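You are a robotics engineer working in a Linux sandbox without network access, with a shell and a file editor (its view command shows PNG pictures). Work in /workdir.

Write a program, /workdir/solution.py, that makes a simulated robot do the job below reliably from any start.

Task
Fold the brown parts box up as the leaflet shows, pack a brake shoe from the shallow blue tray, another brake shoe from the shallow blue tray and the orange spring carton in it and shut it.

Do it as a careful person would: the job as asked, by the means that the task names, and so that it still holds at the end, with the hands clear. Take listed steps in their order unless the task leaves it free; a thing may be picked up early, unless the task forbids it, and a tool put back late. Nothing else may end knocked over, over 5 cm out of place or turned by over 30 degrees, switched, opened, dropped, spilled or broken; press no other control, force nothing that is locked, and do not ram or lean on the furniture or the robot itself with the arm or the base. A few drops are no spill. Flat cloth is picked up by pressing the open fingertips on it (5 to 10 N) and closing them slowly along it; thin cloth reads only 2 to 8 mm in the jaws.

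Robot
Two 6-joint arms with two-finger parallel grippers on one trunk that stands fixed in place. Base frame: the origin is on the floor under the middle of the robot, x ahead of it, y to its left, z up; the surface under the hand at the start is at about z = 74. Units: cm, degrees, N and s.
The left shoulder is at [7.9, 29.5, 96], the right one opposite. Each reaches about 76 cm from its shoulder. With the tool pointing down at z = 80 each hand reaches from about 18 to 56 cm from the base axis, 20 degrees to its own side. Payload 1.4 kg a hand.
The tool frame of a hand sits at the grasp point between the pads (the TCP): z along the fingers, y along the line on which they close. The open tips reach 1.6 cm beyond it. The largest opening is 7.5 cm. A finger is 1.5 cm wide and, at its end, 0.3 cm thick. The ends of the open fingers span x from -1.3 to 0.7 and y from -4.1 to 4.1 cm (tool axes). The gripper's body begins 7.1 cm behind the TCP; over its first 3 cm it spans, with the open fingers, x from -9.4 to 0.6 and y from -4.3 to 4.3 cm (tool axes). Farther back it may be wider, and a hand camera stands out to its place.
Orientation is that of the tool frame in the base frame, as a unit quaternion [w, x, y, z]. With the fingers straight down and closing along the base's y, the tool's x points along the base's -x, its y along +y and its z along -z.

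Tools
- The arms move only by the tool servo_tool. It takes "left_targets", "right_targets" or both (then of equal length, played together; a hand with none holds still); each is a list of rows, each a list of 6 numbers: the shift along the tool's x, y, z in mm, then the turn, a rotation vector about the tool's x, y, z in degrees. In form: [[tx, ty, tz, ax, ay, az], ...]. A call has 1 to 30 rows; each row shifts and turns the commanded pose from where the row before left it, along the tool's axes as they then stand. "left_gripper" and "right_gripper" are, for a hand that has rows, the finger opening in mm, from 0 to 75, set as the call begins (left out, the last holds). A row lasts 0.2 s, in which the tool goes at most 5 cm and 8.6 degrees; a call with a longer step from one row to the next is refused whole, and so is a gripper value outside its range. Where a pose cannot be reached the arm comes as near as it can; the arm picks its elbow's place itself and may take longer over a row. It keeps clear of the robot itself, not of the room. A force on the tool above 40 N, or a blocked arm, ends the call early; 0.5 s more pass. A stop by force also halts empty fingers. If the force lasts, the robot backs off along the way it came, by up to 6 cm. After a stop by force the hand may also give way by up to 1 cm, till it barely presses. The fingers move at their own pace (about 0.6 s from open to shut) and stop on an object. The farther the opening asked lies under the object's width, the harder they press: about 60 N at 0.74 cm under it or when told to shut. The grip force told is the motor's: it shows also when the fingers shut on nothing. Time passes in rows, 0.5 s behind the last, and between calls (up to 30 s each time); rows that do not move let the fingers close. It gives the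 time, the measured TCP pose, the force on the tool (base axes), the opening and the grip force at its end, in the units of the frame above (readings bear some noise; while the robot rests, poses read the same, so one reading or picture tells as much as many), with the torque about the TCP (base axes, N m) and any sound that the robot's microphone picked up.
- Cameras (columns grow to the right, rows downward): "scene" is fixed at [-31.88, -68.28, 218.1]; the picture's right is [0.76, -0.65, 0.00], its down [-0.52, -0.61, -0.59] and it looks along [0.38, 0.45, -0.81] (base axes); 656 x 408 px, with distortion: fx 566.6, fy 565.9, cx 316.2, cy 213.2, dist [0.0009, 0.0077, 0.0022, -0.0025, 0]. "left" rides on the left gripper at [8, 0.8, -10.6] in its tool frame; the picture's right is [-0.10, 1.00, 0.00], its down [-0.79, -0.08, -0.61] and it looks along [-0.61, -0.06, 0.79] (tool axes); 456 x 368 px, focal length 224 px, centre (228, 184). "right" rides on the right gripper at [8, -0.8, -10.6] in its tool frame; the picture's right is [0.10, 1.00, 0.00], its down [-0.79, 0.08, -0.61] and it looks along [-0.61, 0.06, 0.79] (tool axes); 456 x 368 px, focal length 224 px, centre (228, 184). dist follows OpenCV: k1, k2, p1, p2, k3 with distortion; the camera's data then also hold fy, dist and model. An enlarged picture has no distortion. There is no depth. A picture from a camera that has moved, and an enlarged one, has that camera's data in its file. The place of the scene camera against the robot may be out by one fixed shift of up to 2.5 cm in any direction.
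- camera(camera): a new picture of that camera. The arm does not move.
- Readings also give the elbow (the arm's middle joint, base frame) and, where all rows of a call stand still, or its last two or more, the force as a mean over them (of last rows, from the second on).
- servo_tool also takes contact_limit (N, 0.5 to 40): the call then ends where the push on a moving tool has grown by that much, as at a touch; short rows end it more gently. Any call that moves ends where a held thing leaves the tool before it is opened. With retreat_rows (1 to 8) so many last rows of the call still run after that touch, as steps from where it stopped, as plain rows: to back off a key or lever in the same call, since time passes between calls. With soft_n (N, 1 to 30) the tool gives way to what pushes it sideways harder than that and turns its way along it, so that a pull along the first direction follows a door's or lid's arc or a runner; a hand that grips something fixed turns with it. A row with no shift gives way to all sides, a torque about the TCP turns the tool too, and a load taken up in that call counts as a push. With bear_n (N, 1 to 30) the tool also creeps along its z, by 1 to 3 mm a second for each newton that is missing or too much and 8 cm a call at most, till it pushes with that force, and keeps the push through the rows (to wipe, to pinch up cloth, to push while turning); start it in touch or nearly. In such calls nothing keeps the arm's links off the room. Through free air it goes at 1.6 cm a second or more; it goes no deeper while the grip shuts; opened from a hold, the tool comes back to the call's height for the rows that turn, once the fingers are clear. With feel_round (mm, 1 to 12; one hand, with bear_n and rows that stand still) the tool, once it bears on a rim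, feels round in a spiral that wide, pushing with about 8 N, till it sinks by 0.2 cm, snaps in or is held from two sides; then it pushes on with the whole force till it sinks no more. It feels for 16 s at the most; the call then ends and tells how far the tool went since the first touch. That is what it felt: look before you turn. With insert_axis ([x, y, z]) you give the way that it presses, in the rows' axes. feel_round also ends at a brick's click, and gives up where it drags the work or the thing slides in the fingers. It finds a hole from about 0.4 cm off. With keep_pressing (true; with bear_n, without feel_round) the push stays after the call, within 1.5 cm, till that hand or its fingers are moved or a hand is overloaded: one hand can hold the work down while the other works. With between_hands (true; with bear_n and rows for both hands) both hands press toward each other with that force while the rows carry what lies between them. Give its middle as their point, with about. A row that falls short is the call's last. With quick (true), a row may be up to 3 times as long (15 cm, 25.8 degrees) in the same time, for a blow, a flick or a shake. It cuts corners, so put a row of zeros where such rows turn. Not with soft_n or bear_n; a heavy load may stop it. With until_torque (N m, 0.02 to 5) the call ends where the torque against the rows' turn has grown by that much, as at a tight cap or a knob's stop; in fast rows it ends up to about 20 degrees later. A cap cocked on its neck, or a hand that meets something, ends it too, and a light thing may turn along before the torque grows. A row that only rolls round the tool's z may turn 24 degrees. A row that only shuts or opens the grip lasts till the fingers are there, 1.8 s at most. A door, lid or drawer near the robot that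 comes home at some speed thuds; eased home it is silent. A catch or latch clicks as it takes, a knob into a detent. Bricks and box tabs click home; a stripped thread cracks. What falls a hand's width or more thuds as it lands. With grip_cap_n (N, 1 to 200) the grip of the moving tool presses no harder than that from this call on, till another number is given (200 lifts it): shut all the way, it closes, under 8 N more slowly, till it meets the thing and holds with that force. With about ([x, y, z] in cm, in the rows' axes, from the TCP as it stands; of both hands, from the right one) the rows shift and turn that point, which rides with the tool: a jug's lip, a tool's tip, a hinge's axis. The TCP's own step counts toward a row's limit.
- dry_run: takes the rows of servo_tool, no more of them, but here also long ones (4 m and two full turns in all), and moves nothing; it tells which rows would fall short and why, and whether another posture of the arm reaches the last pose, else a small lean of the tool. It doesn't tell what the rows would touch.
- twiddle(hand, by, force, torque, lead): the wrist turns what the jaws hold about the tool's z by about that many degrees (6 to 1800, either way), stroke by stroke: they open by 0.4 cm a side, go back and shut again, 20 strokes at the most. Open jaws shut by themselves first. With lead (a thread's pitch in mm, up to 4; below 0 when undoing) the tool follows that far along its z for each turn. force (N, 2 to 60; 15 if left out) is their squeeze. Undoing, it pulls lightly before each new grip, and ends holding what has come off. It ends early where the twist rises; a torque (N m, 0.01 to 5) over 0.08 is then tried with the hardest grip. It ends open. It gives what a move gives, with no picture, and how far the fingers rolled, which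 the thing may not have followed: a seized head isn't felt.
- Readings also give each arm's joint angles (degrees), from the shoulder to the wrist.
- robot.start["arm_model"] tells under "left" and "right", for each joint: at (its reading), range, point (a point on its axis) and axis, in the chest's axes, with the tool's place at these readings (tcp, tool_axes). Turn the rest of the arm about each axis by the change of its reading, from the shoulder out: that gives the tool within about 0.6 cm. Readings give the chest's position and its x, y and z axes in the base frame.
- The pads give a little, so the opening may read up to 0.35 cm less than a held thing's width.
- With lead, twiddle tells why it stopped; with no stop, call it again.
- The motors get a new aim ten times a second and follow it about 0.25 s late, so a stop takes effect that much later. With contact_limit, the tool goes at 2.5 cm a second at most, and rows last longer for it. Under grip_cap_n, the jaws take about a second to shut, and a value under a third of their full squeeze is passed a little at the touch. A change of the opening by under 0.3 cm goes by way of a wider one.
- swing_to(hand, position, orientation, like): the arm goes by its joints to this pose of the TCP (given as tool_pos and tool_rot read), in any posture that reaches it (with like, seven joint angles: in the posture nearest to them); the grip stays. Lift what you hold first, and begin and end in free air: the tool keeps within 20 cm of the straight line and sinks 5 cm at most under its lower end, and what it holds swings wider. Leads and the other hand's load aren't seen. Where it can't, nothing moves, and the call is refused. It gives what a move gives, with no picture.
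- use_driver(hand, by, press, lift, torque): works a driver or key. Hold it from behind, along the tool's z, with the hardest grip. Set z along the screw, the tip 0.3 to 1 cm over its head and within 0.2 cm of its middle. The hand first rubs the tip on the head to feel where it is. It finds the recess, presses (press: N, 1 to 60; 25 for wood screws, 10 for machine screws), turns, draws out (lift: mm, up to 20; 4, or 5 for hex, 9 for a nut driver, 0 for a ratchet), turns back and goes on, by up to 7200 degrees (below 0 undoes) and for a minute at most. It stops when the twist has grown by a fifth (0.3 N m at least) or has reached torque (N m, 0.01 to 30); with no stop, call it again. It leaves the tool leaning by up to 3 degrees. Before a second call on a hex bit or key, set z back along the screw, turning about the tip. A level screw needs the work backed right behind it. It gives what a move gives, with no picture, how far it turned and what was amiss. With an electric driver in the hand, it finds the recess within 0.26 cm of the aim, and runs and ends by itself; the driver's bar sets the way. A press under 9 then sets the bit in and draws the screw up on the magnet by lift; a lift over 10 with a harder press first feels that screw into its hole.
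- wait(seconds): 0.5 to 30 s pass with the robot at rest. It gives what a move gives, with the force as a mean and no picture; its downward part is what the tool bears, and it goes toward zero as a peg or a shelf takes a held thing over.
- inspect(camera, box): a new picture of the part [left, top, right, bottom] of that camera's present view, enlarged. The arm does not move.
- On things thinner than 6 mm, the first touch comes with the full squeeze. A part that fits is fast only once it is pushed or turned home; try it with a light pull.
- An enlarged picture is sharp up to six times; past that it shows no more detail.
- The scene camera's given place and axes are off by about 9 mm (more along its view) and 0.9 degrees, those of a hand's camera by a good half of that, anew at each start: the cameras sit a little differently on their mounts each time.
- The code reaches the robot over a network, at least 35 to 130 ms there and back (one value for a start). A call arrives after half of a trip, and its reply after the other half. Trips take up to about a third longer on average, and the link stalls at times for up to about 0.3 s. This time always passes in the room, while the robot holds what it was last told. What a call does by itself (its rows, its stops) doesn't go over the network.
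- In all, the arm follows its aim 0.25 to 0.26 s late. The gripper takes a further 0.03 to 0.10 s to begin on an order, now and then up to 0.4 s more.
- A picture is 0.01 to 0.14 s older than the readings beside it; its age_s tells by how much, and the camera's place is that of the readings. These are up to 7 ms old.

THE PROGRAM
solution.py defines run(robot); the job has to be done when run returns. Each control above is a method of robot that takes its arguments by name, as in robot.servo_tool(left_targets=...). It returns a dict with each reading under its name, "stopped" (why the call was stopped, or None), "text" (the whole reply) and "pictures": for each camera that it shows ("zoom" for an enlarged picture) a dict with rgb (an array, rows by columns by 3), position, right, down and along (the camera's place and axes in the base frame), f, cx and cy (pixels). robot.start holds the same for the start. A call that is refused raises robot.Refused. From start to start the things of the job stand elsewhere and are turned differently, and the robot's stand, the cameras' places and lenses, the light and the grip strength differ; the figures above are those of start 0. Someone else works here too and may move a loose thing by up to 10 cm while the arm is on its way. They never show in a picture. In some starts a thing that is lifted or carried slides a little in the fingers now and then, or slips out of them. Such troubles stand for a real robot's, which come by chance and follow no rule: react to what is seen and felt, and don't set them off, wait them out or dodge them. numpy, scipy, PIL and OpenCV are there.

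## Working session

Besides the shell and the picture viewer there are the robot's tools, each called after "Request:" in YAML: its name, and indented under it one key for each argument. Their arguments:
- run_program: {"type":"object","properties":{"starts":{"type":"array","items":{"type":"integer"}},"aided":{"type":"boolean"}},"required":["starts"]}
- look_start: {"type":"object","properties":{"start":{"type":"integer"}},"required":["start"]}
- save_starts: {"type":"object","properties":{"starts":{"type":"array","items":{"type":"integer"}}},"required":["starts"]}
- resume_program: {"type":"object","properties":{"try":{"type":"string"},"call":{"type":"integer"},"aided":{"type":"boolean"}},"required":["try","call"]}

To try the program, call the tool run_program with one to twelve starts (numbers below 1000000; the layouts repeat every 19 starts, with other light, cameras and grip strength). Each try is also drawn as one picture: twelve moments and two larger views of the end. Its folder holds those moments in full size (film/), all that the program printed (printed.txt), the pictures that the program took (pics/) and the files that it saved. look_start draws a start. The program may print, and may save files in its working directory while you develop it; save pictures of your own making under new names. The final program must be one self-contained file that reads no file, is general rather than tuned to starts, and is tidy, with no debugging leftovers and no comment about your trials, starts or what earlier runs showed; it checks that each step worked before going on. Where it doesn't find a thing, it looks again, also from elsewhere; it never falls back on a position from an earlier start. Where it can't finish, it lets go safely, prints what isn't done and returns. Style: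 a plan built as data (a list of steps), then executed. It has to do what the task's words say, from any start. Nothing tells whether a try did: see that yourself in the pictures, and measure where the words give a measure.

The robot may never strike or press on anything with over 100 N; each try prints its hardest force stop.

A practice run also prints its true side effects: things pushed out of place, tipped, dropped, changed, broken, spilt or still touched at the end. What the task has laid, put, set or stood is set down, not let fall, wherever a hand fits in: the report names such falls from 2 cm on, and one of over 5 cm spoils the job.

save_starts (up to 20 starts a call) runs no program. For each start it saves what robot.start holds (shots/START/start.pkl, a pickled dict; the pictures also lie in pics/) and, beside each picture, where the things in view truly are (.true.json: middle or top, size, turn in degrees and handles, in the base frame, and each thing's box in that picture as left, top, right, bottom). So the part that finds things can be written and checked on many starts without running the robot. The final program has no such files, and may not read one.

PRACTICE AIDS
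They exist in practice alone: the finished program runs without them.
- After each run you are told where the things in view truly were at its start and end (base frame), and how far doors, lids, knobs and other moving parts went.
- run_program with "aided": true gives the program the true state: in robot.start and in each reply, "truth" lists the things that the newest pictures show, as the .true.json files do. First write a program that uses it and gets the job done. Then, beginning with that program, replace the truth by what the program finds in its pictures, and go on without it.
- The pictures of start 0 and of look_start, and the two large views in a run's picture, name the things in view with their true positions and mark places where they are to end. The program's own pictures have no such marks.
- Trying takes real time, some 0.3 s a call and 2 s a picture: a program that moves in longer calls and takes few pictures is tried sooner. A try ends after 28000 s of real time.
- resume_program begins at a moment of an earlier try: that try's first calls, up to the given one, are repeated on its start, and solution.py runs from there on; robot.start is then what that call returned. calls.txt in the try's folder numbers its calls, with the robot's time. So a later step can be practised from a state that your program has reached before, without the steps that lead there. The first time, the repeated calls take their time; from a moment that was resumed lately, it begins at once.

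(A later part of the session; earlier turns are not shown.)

View /workdir/v/a.png

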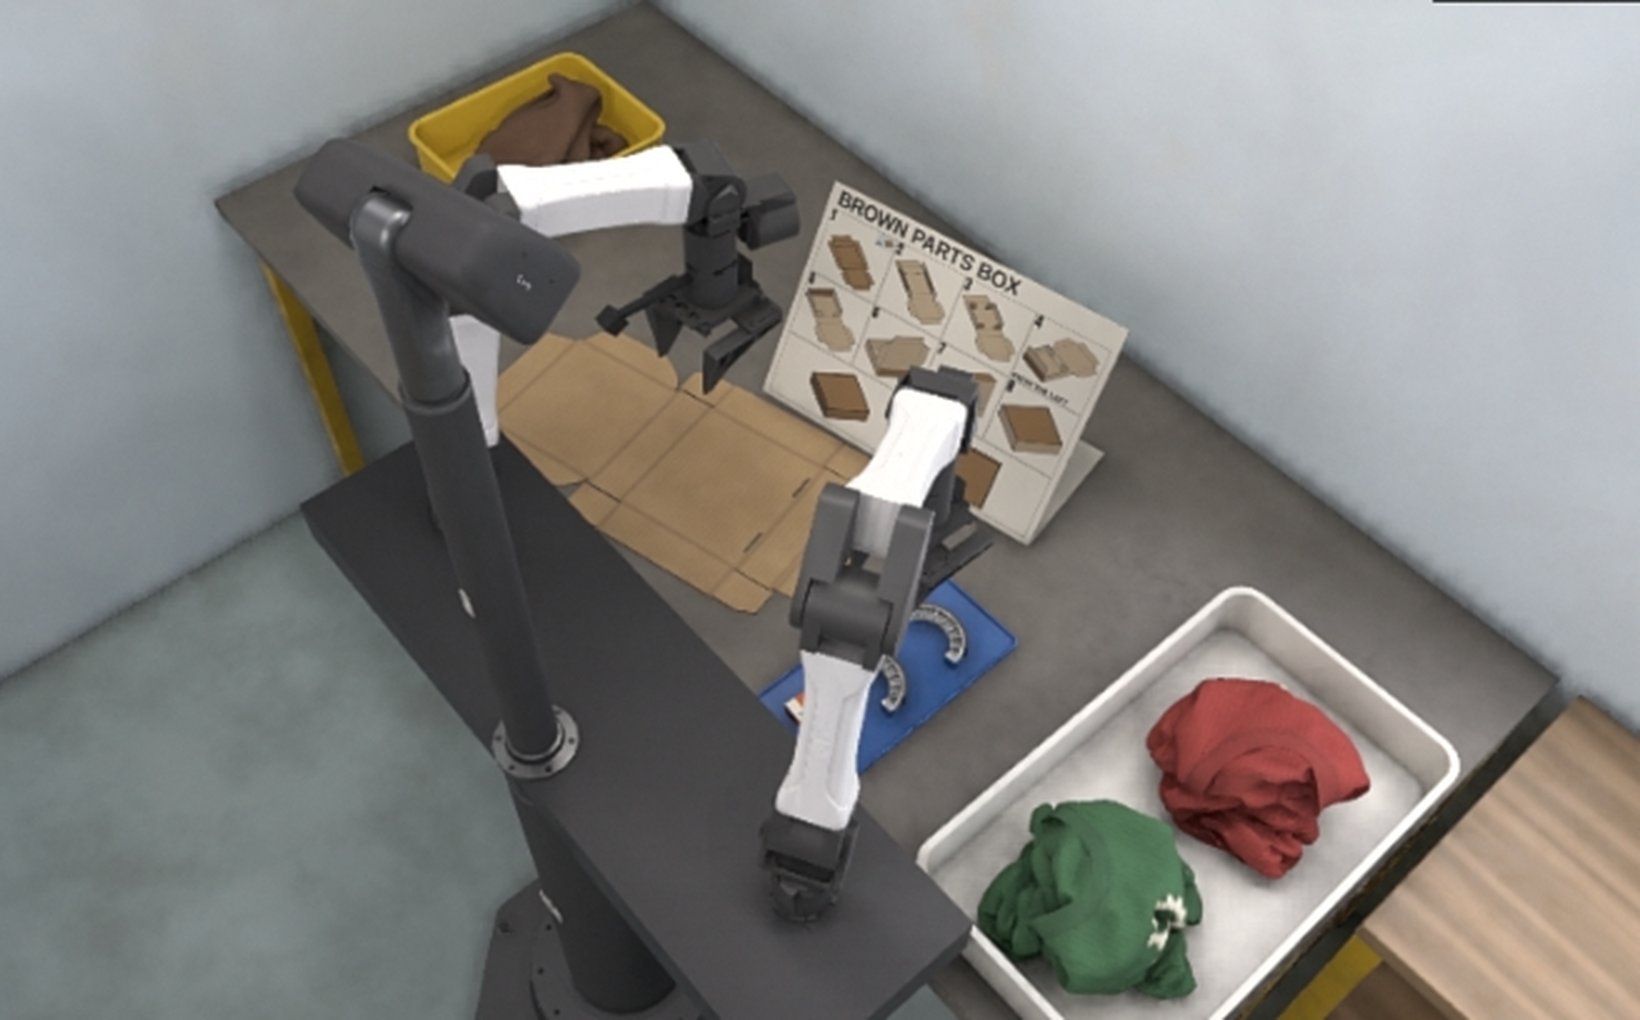

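View /workdir/v/b.png

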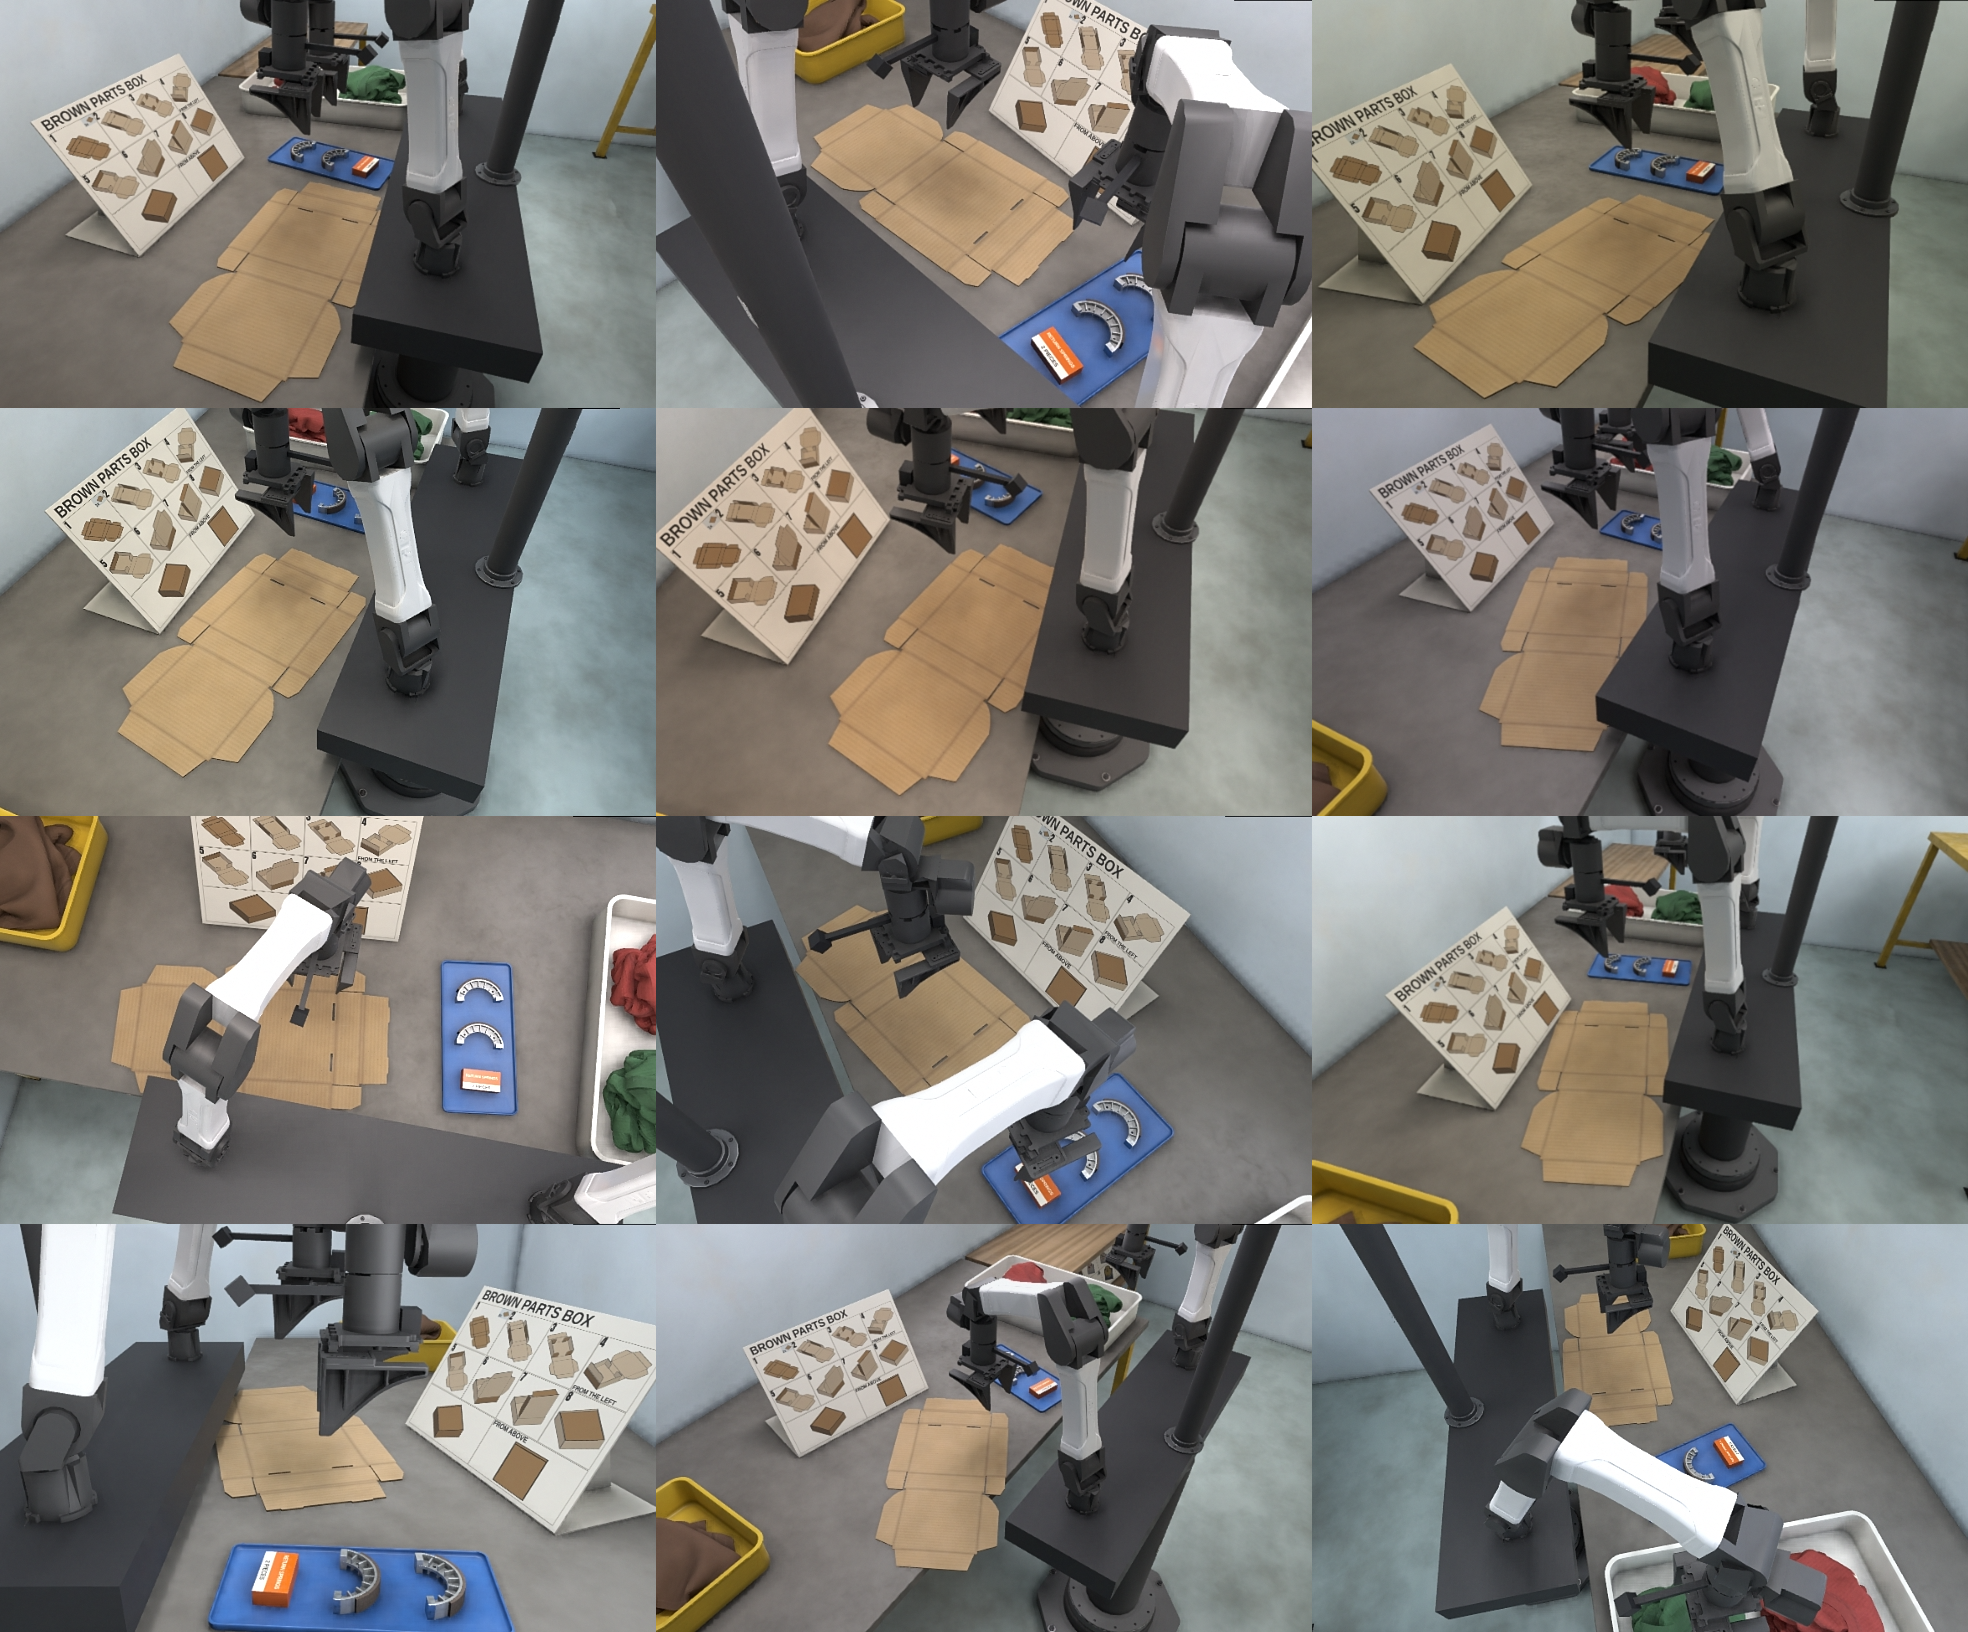

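```bash
cd /workdir; python3 -c "
import json,pickle
import numpy as np
names={}
for i in range(19):
    d=pickle.load(open(f'shots/{i}/start.pkl','rb'))
    T={}
    for c in ['scene','left','right']:
        for x in json.load(open(f'shots/{i}/pics/000_{c}.true.json'))['things']:
            T[(x['name'],tuple(x.get('centre',x.get('top',[0]))))]=x
    print(i,'cam',d['pictures']['scene']['position'],d['pictures']['scene']['f'],'chest',d['chest position'],'L',d['left_tool_pos'],'R',d['right_tool_pos'])
    for x in T.values():
        if 'moves' not in x and 'inside' not in x['name']: print('   ',x['name'],x.get('centre',x.get('top')),x.get('size'),x.get('yaw'))
        names.setdefault(x['name'],(i,x))
for k,v in names.items(): print(v)
"
cat > solution.py <<'E'
import pickle
def run(robot):
    r=robot.inspect(camera='scene',box=[400,50,656,320])
    for b in [[440,80,550,150],[540,95,656,180],[420,120,540,200],[520,140,640,240],[400,160,580,300]]:
        r=robot.inspect(camera='scene',box=b)
        print(r['text'],{k:(v if k!='rgb' else v.shape) for k,v in r['pictures']['zoom'].items()})
    r=robot.inspect(camera='scene',box=[220,40,450,220])
    r=robot.inspect(camera='scene',box=[300,140,400,220])
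    r=robot.inspect(camera='scene',box=[200,200,420,300])
    print(robot.start['truth'])
    print([a for a in dir(robot) if not a.startswith('_')])
E
```

```text
0 cam [-31.88 -68.28 218.1 ] 566.6 chest [0.01, -0.01, 96.01] L [32.92, 21.68, 99.01] R [31.14, -12.12, 95.29]
    brown parts box [37.0, 21.0, 74.1] [19.3, 18.3, 0.3] 15.0
    brake shoe [42.2, -13.1, 75.4] [9.5, 5.0, 2.0] -86.0
    brake shoe [32.7, -13.1, 75.4] [9.5, 5.0, 2.0] -93.0
    orange spring carton [23.2, -13.2, 75.4] [7.5, 4.0, 2.0] -93.0
    shallow blue tray [32.7, -13.1, 74.5] [15.0, 32.0, 1.0] -89.0
1 cam [  9.12  85.86 134.03] 438.9 chest [0.01, 0.0, 95.99] L [30.49, 13.6, 99.92] R [31.34, -11.25, 95.25]
    brown parts box [30.0, 16.0, 74.1] [19.3, 18.3, 0.3] -7.0
    brake shoe [42.9, -17.6, 75.4] [9.5, 5.0, 2.0] -99.0
    brake shoe [33.6, -15.6, 75.4] [9.5, 5.0, 2.0] -106.0
    orange spring carton [24.4, -13.6, 75.4] [7.5, 4.0, 2.0] -106.0
    shallow blue tray [33.7, -15.6, 74.5] [15.0, 32.0, 1.0] -102.0
2 cam [ -9.86 -24.67 147.78] 532.0 chest [-0.0, -0.01, 96.01] L [35.04, 26.99, 95.16] R [32.57, -7.68, 95.27]
    brown parts box [38.5, 23.3, 74.1] [19.3, 18.3, 0.3] 3.0
    brake shoe [33.9, -11.4, 75.4] [9.5, 5.0, 2.0] -106.0
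    brake shoe [43.2, -13.3, 75.4] [9.5, 5.0, 2.0] -99.0
    orange spring carton [24.6, -9.4, 75.4] [7.5, 4.0, 2.0] -106.0
    shallow blue tray [33.9, -11.4, 74.5] [15.0, 32.0, 1.0] -102.0
3 cam [2.0000e-02 8.5380e+01 1.2663e+02] 530.2 chest [-0.01, -0.01, 95.99] L [32.54, 7.25, 95.32] R [30.72, -24.8, 102.14]
    brown parts box [34.9, 12.5, 74.1] [19.3, 18.3, 0.3] -13.0
    brake shoe [39.2, -22.7, 75.4] [9.5, 5.0, 2.0] -96.0
    brake shoe [48.7, -23.0, 75.4] [9.5, 5.0, 2.0] -89.0
    orange spring carton [29.7, -22.3, 75.4] [7.5, 4.0, 2.0] -96.0
    shallow blue tray [39.2, -22.7, 74.5] [15.0, 32.0, 1.0] -92.0
4 cam [  4.99  74.7  151.02] 479.5 chest [0.0, 0.0, 96.0] L [32.53, 7.94, 95.26] R [29.3, -16.0, 101.38]
    brown parts box [35.9, 16.4, 74.1] [19.3, 18.3, 0.3] -12.0
    brake shoe [27.2, -23.4, 75.4] [9.5, 5.0, 2.0] 88.0
    brake shoe [36.7, -24.3, 75.4] [9.5, 5.0, 2.0] 81.0
    orange spring carton [46.1, -25.1, 75.4] [7.5, 4.0, 2.0] 81.0
    shallow blue tray [36.6, -24.3, 74.5] [15.0, 32.0, 1.0] 85.0
5 cam [ 14.56  82.83 154.57] 505.2 chest [-0.01, 0.01, 96.0] L [32.81, 21.91, 95.18] R [32.07, -9.68, 97.78]
    brown parts box [27.2, 23.4, 74.1] [19.3, 18.3, 0.3] -19.0
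    brake shoe [32.3, -13.5, 75.4] [9.5, 5.0, 2.0] 70.0
    brake shoe [41.0, -17.2, 75.4] [9.5, 5.0, 2.0] 63.0
    orange spring carton [49.8, -20.9, 75.4] [7.5, 4.0, 2.0] 63.0
    shallow blue tray [41.0, -17.2, 74.5] [15.0, 32.0, 1.0] 67.0
6 cam [ -3.88  77.78 137.18] 429.6 chest [-0.01, -0.0, 96.0] L [30.92, 12.24, 97.73] R [38.05, -20.42, 95.04]
    brown parts box [35.8, 14.8, 74.1] [19.3, 18.3, 0.3] 21.0
    brake shoe [31.6, -23.0, 75.4] [9.5, 5.0, 2.0] -96.0
    brake shoe [41.1, -23.3, 75.4] [9.5, 5.0, 2.0] -89.0
    shallow blue tray [31.7, -23.0, 74.5] [15.0, 32.0, 1.0] -92.0
7 cam [  7.9   10.48 188.32] 566.6 chest [-0.0, -0.01, 95.98] L [35.8, 16.5, 95.17] R [33.61, -51.38, 95.2]
    brown parts box [30.8, 20.2, 74.1] [19.3, 18.3, 0.3] 7.0
    brake shoe [37.7, -17.6, 75.4] [9.5, 5.0, 2.0] -86.0
    brake shoe [47.1, -16.2, 75.4] [9.5, 5.0, 2.0] -79.0
    orange spring carton [28.4, -18.9, 75.4] [7.5, 4.0, 2.0] -86.0
    green t-shirt [30.5, -53.3, 79.3] None None
    large white tub [43.5, -54.0, 78.2] [30.0, 53.0, 8.5] -90.0
    red t-shirt [54.3, -53.4, 79.3] None None
8 cam [ 20.78 -37.74 162.73] 517.5 chest [-0.0, 0.01, 96.0] L [30.8, 12.65, 95.23] R [33.67, -20.62, 95.17]
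    brown parts box [37.4, 15.0, 74.1] [19.3, 18.3, 0.3] 16.0
    brake shoe [49.1, -21.3, 75.4] [9.5, 5.0, 2.0] -85.0
    brake shoe [58.5, -19.8, 75.4] [9.5, 5.0, 2.0] -78.0
    orange spring carton [39.7, -22.7, 75.4] [7.5, 4.0, 2.0] -85.0
    shallow blue tray [49.1, -21.3, 74.5] [15.0, 32.0, 1.0] -81.0
9 cam [  8.5   92.92 139.54] 392.2 chest [0.02, 0.02, 96.0] L [31.86, 23.77, 102.11] R [28.74, -42.5, 98.78]
    brown parts box [33.6, 25.7, 74.1] [19.3, 18.3, 0.3] 12.0
    brake shoe [45.1, -12.4, 75.4] [9.5, 5.0, 2.0] -81.0
    brake shoe [35.7, -13.4, 75.4] [9.5, 5.0, 2.0] -88.0
    orange spring carton [26.3, -14.5, 75.4] [7.5, 4.0, 2.0] -88.0
    green t-shirt [30.6, -48.3, 79.3] None None
    large white tub [43.5, -49.0, 78.2] [30.0, 53.0, 8.5] -90.0
    red t-shirt [54.4, -48.4, 79.3] None None
10 cam [ 33.25 -83.67 117.  ] 566.6 chest [-0.01, -0.0, 96.01] L [27.01, 3.78, 98.24] R [33.61, -25.47, 95.25]
    brown parts box [30.0, 10.1, 74.1] [19.3, 18.3, 0.3] 13.0
    brake shoe [37.7, -29.0, 75.4] [9.5, 5.0, 2.0] -97.0
    brake shoe [47.2, -29.5, 75.4] [9.5, 5.0, 2.0] -90.0
    orange spring carton [28.2, -28.5, 75.4] [7.5, 4.0, 2.0] -97.0
    shallow blue tray [37.7, -29.0, 74.5] [15.0, 32.0, 1.0] -93.0
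11 cam [-16.91  99.1  173.08] 534.5 chest [-0.01, -0.01, 95.99] L [33.42, 21.09, 95.11] R [28.33, -43.26, 97.78]
    brown parts box [45.2, 24.9, 74.1] [19.3, 18.3, 0.3] 31.0
    brake shoe [47.0, -11.4, 75.4] [9.5, 5.0, 2.0] -106.0
    brake shoe [56.3, -13.4, 75.4] [9.5, 5.0, 2.0] -99.0
    orange spring carton [37.7, -9.4, 75.4] [7.5, 4.0, 2.0] -106.0
    green t-shirt [45.6, -48.3, 79.3] None None
12 cam [ 21.73 -65.82 162.45] 415.2 chest [0.02, 0.01, 96.01] L [31.12, 11.86, 98.2] R [32.52, -52.71, 95.26]
    brown parts box [33.1, 17.9, 74.1] [19.3, 18.3, 0.3] -4.0
    brake shoe [37.2, -21.4, 75.4] [9.5, 5.0, 2.0] 109.0
    brake shoe [46.3, -18.7, 75.4] [9.5, 5.0, 2.0] 102.0
    orange spring carton [55.4, -16.1, 75.4] [7.5, 4.0, 2.0] 102.0
    green t-shirt [35.5, -53.3, 79.3] None None
    large white tub [48.5, -54.0, 78.2] [30.0, 53.0, 8.5] -90.0
    red t-shirt [59.3, -53.4, 79.3] None None
13 cam [ 20.3   97.47 132.85] 442.5 chest [0.0, 0.01, 95.97] L [32.99, 22.26, 101.36] R [32.25, -8.42, 95.25]
    brown parts box [28.9, 23.2, 74.1] [19.3, 18.3, 0.3] -20.0
    brake shoe [47.2, -15.1, 75.4] [9.5, 5.0, 2.0] -97.0
    brake shoe [37.8, -13.5, 75.4] [9.5, 5.0, 2.0] -104.0
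    orange spring carton [28.5, -11.9, 75.4] [7.5, 4.0, 2.0] -104.0
    shallow blue tray [37.9, -13.5, 74.5] [15.0, 32.0, 1.0] -100.0
14 cam [ 23.54 -40.52 160.33] 507.7 chest [0.0, -0.0, 96.01] L [26.82, 5.02, 99.51] R [31.99, -23.07, 95.19]
    brown parts box [25.9, 13.6, 74.1] [19.3, 18.3, 0.3] -1.0
    brake shoe [33.3, -22.2, 75.4] [9.5, 5.0, 2.0] -84.0
    brake shoe [42.7, -20.5, 75.4] [9.5, 5.0, 2.0] -77.0
    orange spring carton [24.0, -23.9, 75.4] [7.5, 4.0, 2.0] -84.0
    shallow blue tray [33.4, -22.2, 74.5] [15.0, 32.0, 1.0] -80.0
    green t-shirt [30.5, -58.3, 79.3] None None
15 cam [ -3.05  -0.84 216.5 ] 566.6 chest [0.01, 0.0, 95.99] L [31.88, 22.85, 95.42] R [32.12, -8.94, 95.35]
    brown parts box [28.7, 26.6, 74.1] [19.3, 18.3, 0.3] 19.0
    brake shoe [30.4, -14.8, 75.4] [9.5, 5.0, 2.0] -178.0
    brake shoe [31.4, -24.2, 75.4] [9.5, 5.0, 2.0] -171.0
    orange spring carton [29.4, -5.4, 75.4] [7.5, 4.0, 2.0] -178.0
    shallow blue tray [30.4, -14.8, 74.5] [15.0, 32.0, 1.0] -174.0
16 cam [ 20.67 -53.46 135.68] 566.6 chest [0.0, -0.0, 96.01] L [32.45, 22.69, 101.43] R [31.34, -11.58, 95.2]
    brown parts box [34.6, 24.8, 74.1] [19.3, 18.3, 0.3] -34.0
    brake shoe [50.9, -12.8, 75.4] [9.5, 5.0, 2.0] -82.0
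    brake shoe [41.5, -13.7, 75.4] [9.5, 5.0, 2.0] -89.0
    orange spring carton [32.0, -14.5, 75.4] [7.5, 4.0, 2.0] -89.0
    shallow blue tray [41.5, -13.7, 74.5] [15.0, 32.0, 1.0] -85.0
17 cam [  1.82  81.2  146.32] 443.1 chest [-0.0, -0.0, 95.99] L [30.04, 14.57, 99.77] R [27.7, -44.32, 101.62]
    brown parts box [37.9, 22.6, 74.1] [19.3, 18.3, 0.3] 8.0
    brake shoe [48.4, -15.6, 75.4] [9.5, 5.0, 2.0] -87.0
    brake shoe [38.9, -15.7, 75.4] [9.5, 5.0, 2.0] -94.0
    orange spring carton [29.5, -15.8, 75.4] [7.5, 4.0, 2.0] -94.0
    green t-shirt [35.6, -48.3, 79.3] None None
    large white tub [48.5, -49.0, 78.2] [30.0, 53.0, 8.5] -90.0
18 cam [ -0.41 -65.63 192.23] 566.6 chest [0.02, 0.01, 96.0] L [32.3, 22.59, 95.13] R [28.97, -42.3, 94.9]
    brown parts box [40.8, 26.2, 74.1] [19.3, 18.3, 0.3] 1.0
    brake shoe [54.9, -7.6, 75.4] [9.5, 5.0, 2.0] 88.0
    brake shoe [45.4, -7.9, 75.4] [9.5, 5.0, 2.0] 95.0
    orange spring carton [64.3, -7.3, 75.4] [7.5, 4.0, 2.0] 88.0
    green t-shirt [40.5, -43.3, 79.3] None None
    large white tub [53.5, -44.0, 78.2] [30.0, 53.0, 8.5] -90.0
(0, {'name': 'brown parts box', 'centre': [37.0, 21.0, 74.1], 'size': [19.3, 18.3, 0.3], 'yaw': 15.0, 'tilt': 0, 'foot_top_z': [74.0, 74.3], 'box': [370, 92, 456, 207]})
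(0, {'name': 'brake shoe', 'centre': [42.2, -13.1, 75.4], 'size': [9.5, 5.0, 2.0], 'yaw': -86.0, 'tilt': 0, 'foot_top_z': [74.4, 76.4], 'box': [192, 146, 255, 180]})
(0, {'name': 'brown parts box inside', 'top': [37.0, 21.2, 74.3], 'size': [16.6, 14.6], 'yaw': 15.0})
(0, {'name': 'orange spring carton', 'centre': [23.2, -13.2, 75.4], 'size': [7.5, 4.0, 2.0], 'yaw': -93.0, 'tilt': 0, 'foot_top_z': [74.4, 76.4], 'box': [201, 0, 275, 45]})
(0, {'name': 'shallow blue tray', 'centre': [32.7, -13.1, 74.5], 'size': [15.0, 32.0, 1.0], 'yaw': -89.0, 'tilt': 0, 'foot_top_z': [74.0, 75.0], 'box': [171, 0, 307, 198]})
(0, {'name': 'brown parts box left side', 'centre': [25.2, 18.0, 74.1], 'moves': 'turns', 'axis': [-0.25, 0.97, 0.0], 'pivot': [27.7, 18.6, 74.1], 'now': 0.0, 'shut_open': [90.0, 0.0], 'box': [399, 50, 456, 100]})
(0, {'name': 'brown parts box back wall', 'centre': [34.1, 32.4, 74.1], 'moves': 'turns', 'axis': [0.97, 0.25, 0.0], 'pivot': [34.7, 29.9, 74.1], 'now': -0.0, 'shut_open': [90.0, 0.0]})
(0, {'name': 'brown parts box left back ear', 'centre': [22.3, 29.3, 74.1], 'handles': [[22.7, 31.7, 74.1]], 'moves': 'turns', 'axis': [0.97, 0.25, 0.0], 'pivot': [22.9, 26.5, 74.1], 'now': 0.0, 'shut_open': [90.0, 0.0]})
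(0, {'name': 'brown parts box front wall', 'centre': [40.0, 9.7, 74.1], 'moves': 'turns', 'axis': [-0.97, -0.25, 0.0], 'pivot': [39.3, 12.2, 74.1], 'now': -0.0, 'shut_open': [90.0, 0.0], 'box': [340, 99, 397, 210]})
(0, {'name': 'brown parts box left front ear', 'centre': [28.2, 6.6, 74.1], 'handles': [[29.7, 4.7, 74.1]], 'moves': 'turns', 'axis': [-0.97, -0.25, 0.0], 'pivot': [27.4, 9.4, 74.1], 'now': -0.0, 'shut_open': [90.0, 0.0], 'box': [354, 59, 411, 104]})
(0, {'name': 'brown parts box inner wall', 'centre': [41.4, 4.1, 74.1], 'handles': [[41.9, 2.5, 74.1]], 'moves': 'turns', 'axis': [-0.97, -0.25, 0.0], 'pivot': [40.8, 6.6, 74.1], 'now': -0.0, 'shut_open': [90.0, 0.0], 'box': [310, 108, 353, 209]})
(0, {'name': 'brown parts box right side', 'centre': [48.9, 24.1, 74.1], 'moves': 'turns', 'axis': [0.25, -0.97, 0.0], 'pivot': [46.4, 23.5, 74.1], 'now': 0.0, 'shut_open': [90.0, 0.0], 'box': [366, 199, 456, 226]})
(0, {'name': 'brown parts box wall top', 'centre': [40.7, 6.9, 74.1], 'moves': 'turns', 'axis': [-0.97, -0.25, 0.0], 'pivot': [40.6, 7.2, 74.1], 'now': -0.0, 'shut_open': [90.0, 0.0], 'box': [337, 107, 357, 209]})
(0, {'name': 'brown parts box right back ear', 'centre': [45.9, 35.4, 74.1], 'handles': [[45.0, 37.4, 74.1]], 'moves': 'turns', 'axis': [0.97, 0.25, 0.0], 'pivot': [46.7, 32.7, 74.1], 'now': 0.0, 'shut_open': [90.0, 0.0]})
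(0, {'name': 'brown parts box right front ear', 'centre': [51.8, 12.7, 74.1], 'handles': [[52.0, 10.4, 74.1]], 'moves': 'turns', 'axis': [-0.97, -0.25, 0.0], 'pivot': [51.1, 15.6, 74.1], 'now': -0.0, 'shut_open': [90.0, 0.0], 'box': [337, 207, 371, 227]})
(2, {'name': 'brown parts box lid', 'centre': [37.2, 46.2, 74.1], 'moves': 'turns', 'axis': [1.0, 0.06, 0.0], 'pivot': [37.7, 37.5, 74.1], 'now': 0.0, 'shut_open': [90.0, 0.0], 'box': [440, 184, 456, 203]})
(7, {'name': 'green t-shirt', 'centre': [30.5, -53.3, 79.3], 'corners': [[19.6, -58.1, 82.7], [39.9, -60.4, 74.7], [38.3, -46.5, 77.8], [20.6, -45.9, 76.7]], 'top_z': 86.8, 'own_corners': [[37.1, -52.4, 74.6], [35.9, -49.8, 74.5], [39.2, -53.5, 74.5], [32.7, -42.7, 79.8]], 'lies_open': 0.11, 'neck': [27.3, -49.6, 84.7], 'box': [116, 0, 315, 167]})
(7, {'name': 'large white tub', 'centre': [43.5, -54.0, 78.2], 'size': [30.0, 53.0, 8.5], 'yaw': -90.0, 'tilt': 0, 'foot_top_z': [74.0, 82.5], 'box': [22, 0, 414, 299]})
(7, {'name': 'red t-shirt', 'centre': [54.3, -53.4, 79.3], 'corners': [[46.9, -63.4, 76.7], [59.2, -64.4, 82.7], [61.5, -44.1, 74.7], [47.5, -45.7, 77.8]], 'top_z': 86.8, 'own_corners': [[53.4, -46.9, 74.6], [50.8, -48.1, 74.5], [54.5, -44.8, 74.5], [43.7, -51.3, 79.8]], 'lies_open': 0.11, 'neck': [50.6, -56.7, 84.7], 'box': [141, 165, 262, 282]})
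(11, {'name': 'brown parts box left lid wing', 'centre': [23.5, 38.9, 74.1], 'handles': [[21.6, 39.1, 74.1]], 'moves': 'turns', 'axis': [-0.52, 0.85, 0.0], 'pivot': [25.4, 39.6, 74.1], 'now': 0.0, 'shut_open': [90.0, 0.0]})
```

Request:
run_program:
  starts: [10]
  aided: true

```text
start 10: the program ran to its end; ended at 1 s after 9 calls; force stops 0; side effects: none; picture: runs/002_start10/film.png
truly, at the start (base frame, cm): brown parts box middle [30.0, 10.1, 74.1], turned 13.0 degrees; brake shoe middle [37.7, -29.0, 75.4], turned -97.0 degrees; brown parts box inside top [30.0, 10.3, 74.3], turned 13.0 degrees; brake shoe middle [47.2, -29.5, 75.4], turned -90.0 degrees; orange spring carton middle [28.2, -28.5, 75.4], turned -97.0 degrees; shallow blue tray middle [37.7, -29.0, 74.5], turned -93.0 degrees; brown parts box front wall middle [32.6, -1.4, 74.1], turned to -0.0 degrees (shut 90.0, open 0.0); brown parts box left side middle [18.1, 7.4, 74.1], turned to 0.0 degrees (shut 90.0, open 0.0); brown parts box wall top middle [33.3, -4.2, 74.1], turned to -0.0 degrees (shut 90.0, open 0.0); brown parts box left front ear middle [20.7, -4.1, 74.1], turned to -0.0 degrees (shut 90.0, open 0.0); brown parts box inner wall middle [33.9, -6.9, 74.1], turned to -0.0 degrees (shut 90.0, open 0.0); brown parts box right side middle [41.9, 12.8, 74.1], turned to 0.0 degrees (shut 90.0, open 0.0); brown parts box back wall middle [27.4, 21.5, 74.1], turned to -0.0 degrees (shut 90.0, open 0.0); brown parts box right front ear middle [44.5, 1.3, 74.1], turned to -0.0 degrees (shut 90.0, open 0.0); brown parts box left back ear middle [15.5, 18.8, 74.1], turned to 0.0 degrees (shut 90.0, open 0.0); brown parts box right back ear middle [39.3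, 24.2, 74.1], turned to 0.0 degrees (shut 90.0, open 0.0)
truly, at the end (base frame, cm): brown parts box middle [30.0, 10.1, 74.1], turned 13.0 degrees; brake shoe middle [37.7, -29.0, 75.4], turned -97.0 degrees; brown parts box inside top [30.0, 10.3, 74.3], turned 13.0 degrees; brake shoe middle [47.2, -29.5, 75.4], turned -90.0 degrees; orange spring carton middle [28.2, -28.5, 75.4], turned -97.0 degrees; shallow blue tray middle [37.7, -29.0, 74.5], turned -93.0 degrees; brown parts box front wall middle [32.6, -1.4, 74.1], turned to -0.0 degrees (shut 90.0, open 0.0); brown parts box left side middle [18.1, 7.4, 74.1], turned to 0.0 degrees (shut 90.0, open 0.0); brown parts box wall top middle [33.3, -4.2, 74.1], turned to -0.0 degrees (shut 90.0, open 0.0); brown parts box left front ear middle [20.7, -4.1, 74.1], turned to -0.0 degrees (shut 90.0, open 0.0); brown parts box inner wall middle [33.9, -6.9, 74.1], turned to -0.0 degrees (shut 90.0, open 0.0); brown parts box right side middle [41.9, 12.8, 74.1], turned to 0.0 degrees (shut 90.0, open 0.0); brown parts box back wall middle [27.4, 21.5, 74.1], turned to -0.0 degrees (shut 90.0, open 0.0); brown parts box right front ear middle [44.5, 1.3, 74.1], turned to -0.0 degrees (shut 90.0, open 0.0); brown parts box left back ear middle [15.5, 18.8, 74.1], turned to 0.0 degrees (shut 90.0, open 0.0); brown parts box right back ear middle [39.3, 24.2, 74.1], turned to 0.0 degrees (shut 90.0, open 0.0)
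truly, parts that move: brown parts box front wall turns from 90 (shut) to 0 (open) degrees: -0 at the start, -0 to -0 on the way, -0 at the end; brown parts box left side turns from 90 (shut) to 0 (open) degrees: 0 at the start, 0 to 0 on the way, 0 at the end; brown parts box wall top turns from 90 (shut) to 0 (open) degrees: -0 at the start, -0 to -0 on the way, -0 at the end; brown parts box left front ear turns from 90 (shut) to 0 (open) degrees: -0 at the start, -0 to -0 on the way, -0 at the end; brown parts box inner wall turns from 90 (shut) to 0 (open) degrees: -0 at the start, -0 to -0 on the way, -0 at the end; brown parts box right side turns from 90 (shut) to 0 (open) degrees: 0 at the start, 0 to 0 on the way, 0 at the end; brown parts box back wall turns from 90 (shut) to 0 (open) degrees: -0 at the start, -0 to -0 on the way, -0 at the end; brown parts box right front ear turns from 90 (shut) to 0 (open) degrees: -0 at the start, -0 to -0 on the way, -0 at the end
, 10.3, 74.3], 'size': [16.6, 14.6], 'yaw': 13.0}, {'name': 'brake shoe', 'centre': [47.2, -29.5, 75.4], 'size': [9.5, 5.0, 2.0], 'yaw': -90.0, 'tilt': 0, 'foot_top_z': [74.4, 76.4]}, {'name': 'orange spring carton', 'centre': [28.2, -28.5, 75.4], 'size': [7.5, 4.0, 2.0], 'yaw': -97.0, 'tilt': 0, 'foot_top_z': [74.4, 76.4]}, {'name': 'shallow blue tray', 'centre': [37.7, -29.0, 74.5], 'size': [15.0, 32.0, 1.0], 'yaw': -93.0, 'tilt': 0, 'foot_top_z': [74.0, 75.0]}, {'name': 'brown parts box front wall', 'centre': [32.6, -1.4, 74.1], 'moves': 'turns', 'axis': [-0.98, -0.22, 0.0], 'pivot': [32.1, 1.2, 74.1], 'now': -0.0, 'shut_open': [90.0, 0.0]}, {'name': 'brown parts box left side', 'centre': [18.1, 7.4, 74.1], 'moves': 'turns', 'axis': [-0.22, 0.98, 0.0], 'pivot': [20.6, 7.9, 74.1], 'now': 0.0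, 'shut_open': [90.0, 0.0]}, {'name': 'brown parts box wall top', 'centre': [33.3, -4.2, 74.1], 'moves': 'turns', 'axis': [-0.98, -0.22, 0.0], 'pivot': [33.2, -3.8, 74.1], 'now': -0.0, 'shut_open': [90.0, 0.0]}, {'name': 'brown parts box left front ear', 'centre': [20.7, -4.1, 74.1], 'handles': [[22.2, -6.1, 74.1]], 'moves': 'turns', 'axis': [-0.98, -0.22, 0.0], 'pivot': [20.0, -1.2, 74.1], 'now': -0.0, 'shut_open': [90.0, 0.0]}, {'name': 'brown parts box inner wall', 'centre': [33.9, -6.9, 74.1], 'handles': [[34.3, -8.6, 74.1]], 'moves': 'turns', 'axis': [-0.98, -0.22, 0.0], 'pivot': [33.3, -4.5, 74.1], 'now': -0.0, 'shut_open': [90.0, 0.0]}, {'name': 'brown parts box right side', 'centre': [41.9, 12.8, 74.1], 'moves': 'turns', 'axis': [0.22, -0.98, 0.0], 'pivot': [39.4, 12.2, 74.1], 'now': 0.0, 'shut_open': [90.0, 0.0]}, {'name': 'brown parts box back wall', 'centre': [27.4, 21.5, 74.1], 'moves': 'turns', 'axis': [0.98, 0.22, 0.0], 'pivot': [28.0, 19.0, 74.1], 'now': -0.0, 'shut_open': [90.0, 0.0]}, {'name': 'brown parts box right front ear', 'centre': [44.5, 1.3, 74.1], 'handles': [[44.6, -1.0, 74.1]], 'moves': 'turns', 'axis': [-0.98, -0.22, 0.0], 'pivot': [43.9, 4.2, 74.1], 'now': -0.0, 'shut_open': [90.0, 0.0]}, {'name': 'brown parts box left back ear', 'centre': [15.5, 18.8, 74.1], 'handles': [[16.1, 21.1, 74.1]], 'moves': 'turns', 'axis': [0.98, 0.22, 0.0], 'pivot': [16.1, 16.0, 74.1], 'now': 0.0, 'shut_open': [90.0, 0.0]}, {'name': 'brown parts box right back ear', 'centre': [39.3, 24.2, 74.1], 'handles': [[38.4, 26.2, 74.1]], 'moves': 'turns', 'axis': [0.98, 0.22, 0.0], 'pivot': [40.0, 21.4, 74.1], 'now': 0.0, 'shut_open': [90.0, 0.0]}]
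['Refused', 'start']
```

```bash
cd /workdir; ls -R runs/002_start10; cat runs/002_start10/calls.txt; head -c 2500 runs/002_start10/printed.txt; python3 -c "
from PIL import Image
import glob
for f in sorted(glob.glob('runs/002_start10/pics/*.png')): print(f,Image.open(f).size)"
```

```text
runs/002_start10:
calls.txt
film
film.png
pics
printed.txt
solution.py

runs/002_start10/film:
00_0s.png
01_0s.png
02_0s.png
03_0s.png
04_0s.png
05_0s.png
06_1s.png
07_1s.png
08_1s.png
09_1s.png
10_1s.png
11_1s.png

runs/002_start10/pics:
000_left.json
000_left.png
000_right.json
000_right.png
000_scene.json
000_scene.png
001_zoom.json
001_zoom.png
002_zoom.json
002_zoom.png
003_zoom.json
003_zoom.png
004_zoom.json
004_zoom.png
005_zoom.json
005_zoom.png
006_zoom.json
006_zoom.png
007_zoom.json
007_zoom.png
008_zoom.json
008_zoom.png
009_zoom.json
009_zoom.png
1 0.1 s inspect
2 0.2 s inspect
3 0.3 s inspect
4 0.5 s inspect
5 0.6 s inspect
6 0.8 s inspect
7 0.9 s inspect
8 1.0 s inspect
9 1.1 s inspect
5.83 times; it has an f, cx and cy of its own {'position': array([ 33.25, -83.67, 117.  ]), 'right': array([ 1.   , -0.005,  0.   ]), 'down': array([-0.002 , -0.4042, -0.9147]), 'along': array([ 0.0046,  0.9147, -0.4042]), 'f': 3306.0, 'cx': -719.0, 'cy': 781.6, 'age_s': 0.106, 'rgb': (412, 656, 3)}
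4.81 times; it has an f, cx and cy of its own {'position': array([ 33.25, -83.67, 117.  ]), 'right': array([ 1.   , -0.005,  0.   ]), 'down': array([-0.002 , -0.4042, -0.9147]), 'along': array([ 0.0046,  0.9147, -0.4042]), 'f': 2723.8, 'cx': -987.3, 'cy': 572.6, 'age_s': 0.113, 'rgb': (412, 656, 3)}
5.11 times; it has an f, cx and cy of its own {'position': array([ 33.25, -83.67, 117.  ]), 'right': array([ 1.   , -0.005,  0.   ]), 'down': array([-0.002 , -0.4042, -0.9147]), 'along': array([ 0.0046,  0.9147, -0.4042]), 'f': 2896.7, 'cx': -512.0, 'cy': 479.2, 'age_s': 0.109, 'rgb': (412, 656, 3)}
4.09 times; it has an f, cx and cy of its own {'position': array([ 33.25, -83.67, 117.  ]), 'right': array([ 1.   , -0.005,  0.   ]), 'down': array([-0.002 , -0.4042, -0.9147]), 'along': array([ 0.0046,  0.9147, -0.4042]), 'f': 2317.9, 'cx': -742.4, 'cy': 302.2, 'age_s': 0.116, 'rgb': (412, 656, 3)}
2.93 times; it has an f, cx and cy of its own {'position': array([ 33.25, -83.67, 117.  ]), 'right': array([ 1.   , -0.005,  0.   ]), 'down': array([-0.002 , -0.4042, -0.9147]), 'along': array([ 0.0046,  0.9147, -0.4042]), 'f': 1659.0, 'cx': -182.3, 'cy': 157.1, 'age_s': 0.112, 'rgb': (412, 656, 3)}
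[{'name': 'brown parts box', 'centre': [30.0, 10.1, 74.1], 'size': [19.3, 18.3, 0.3], 'yaw': 13.0, 'tilt': 0, 'foot_top_z': [74.0, 74.3]}, {'name': 'brake shoe', 'centre': [37.7, -29.0, 75.4], 'size': [9.5, 5.0, 2.0], 'yaw': -97.0, 'tilt': 0, 'foot_top_z': [74.4, 76.4]}, {'name': 'brown parts box inside', 'top': [30.0, 10.3, 74.3], 'size': [16.6, 14.6], 'yaw': 13.0}, {'name': 'brake shoe', 'centre': [47.2, -29.5, 75.4], 'size': [9.5, 5.0, 2.0], 'yaw': -90.0, 'tilt': 0, 'foot_top_z': [74.4, 76.4]}, {'name': 'orange spring carton', 'centre': [28.2, -28.5, 75.4], 'size': [7.5, 4.0, 2.0], 'yaw': -97.0, 'tilt': 0, 'foot_top_z': [74.4, 76.4]}, {'name': 'shallow blue tray', 'centre': [37.7, -29.0, 74.5], 'size': [15.0, 32.0, 1.0], 'yaw': -93.0, 'tilt': 0, 'foot_top_z': [74.0, 75.0]}, {'name': 'brown parts box front wall', 'centre': [32.6, -1.4, 74.1], 'moves': 'turns', 'axis': [-0.98, -0.22, 0.0], 'pivot': [32.1, 1.2, 74.1], 'now': -0.0, 'shut_open': [90.0, 0.0]}, {'name': 'brown parts bruns/002_start10/pics/000_left.png (456, 368)
runs/002_start10/pics/000_right.png (456, 368)
runs/002_start10/pics/000_scene.png (656, 408)
runs/002_start10/pics/001_zoom.png (656, 412)
runs/002_start10/pics/002_zoom.png (656, 412)
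runs/002_start10/pics/003_zoom.png (656, 412)
runs/002_start10/pics/004_zoom.png (656, 412)
runs/002_start10/pics/005_zoom.png (656, 412)
runs/002_start10/pics/006_zoom.png (656, 412)
runs/002_start10/pics/007_zoom.png (656, 412)
runs/002_start10/pics/008_zoom.png (656, 412)
runs/002_start10/pics/009_zoom.png (656, 412)
```

View /workdir/runs/002_start10/film.png

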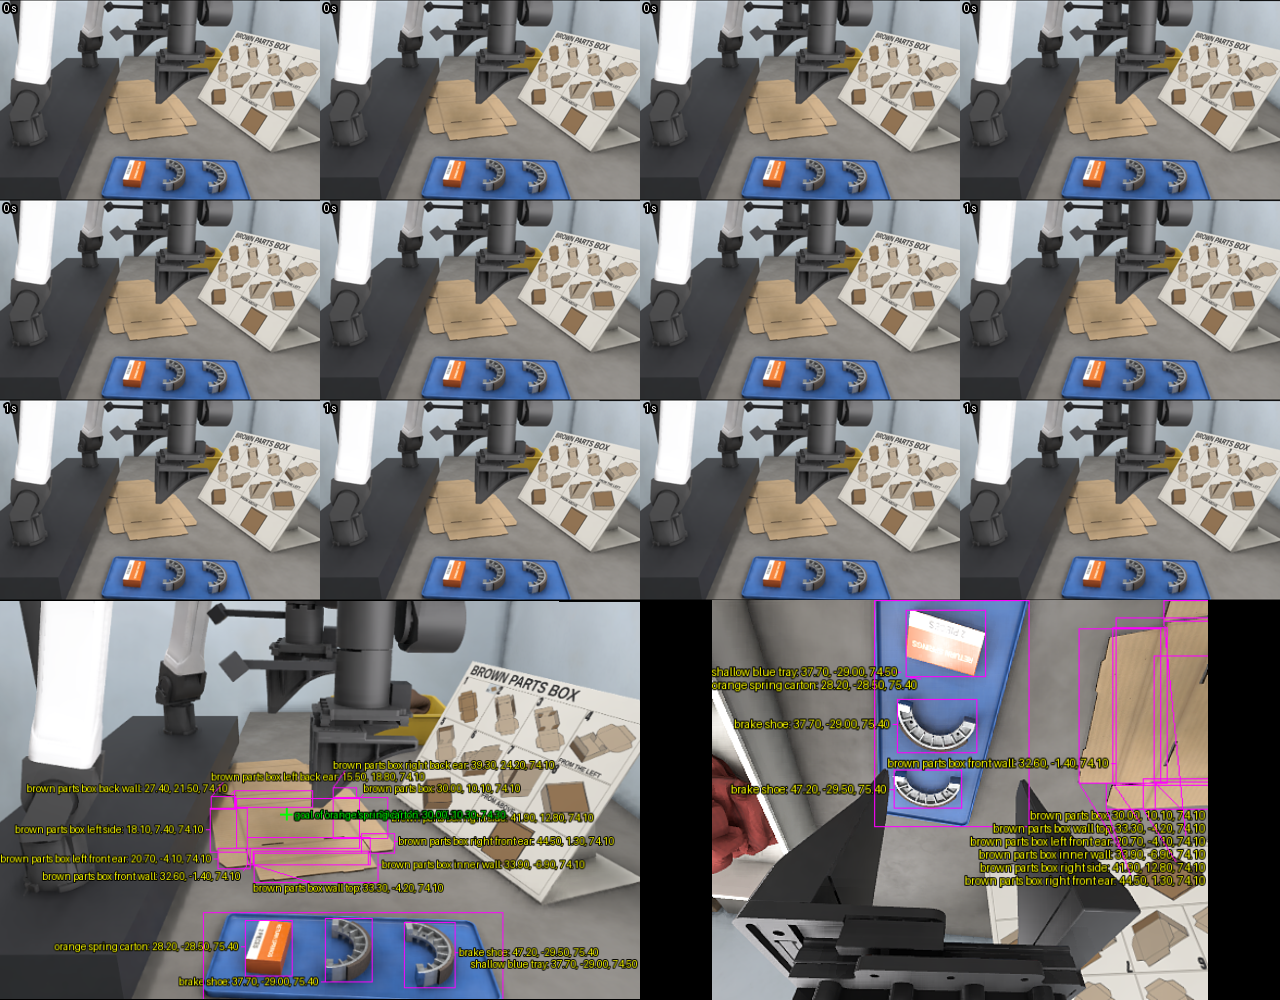

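```bash
cd /workdir; cat > mont.py <<'E'
import sys
from PIL import Image, ImageDraw
def mont(files,out,cols=3,scale=1.0):
    ims=[Image.open(f).convert('RGB') for f in files]
    ims=[im.resize((int(im.width*scale),int(im.height*scale)),Image.LANCZOS) for im in ims]
    w=max(i.width for i in ims);h=max(i.height for i in ims)
    rows=(len(ims)+cols-1)//cols
    W=Image.new('RGB',(w*min(cols,len(ims)),h*rows))
    for k,(im,f) in enumerate(zip(ims,files)):
        ImageDraw.Draw(im).text((3,3),f.split('/')[-1],fill=(255,0,255))
        W.paste(im,(w*(k%cols),h*(k//cols)))
    W.save(out)
if __name__=='__main__':
    mont(sys.argv[4:],sys.argv[1],int(sys.argv[2]),float(sys.argv[3]))
E
python3 mont.py v/a.png 3 1 runs/002_start10/pics/00[1-9]_zoom.png
```

```text
(no output)
```

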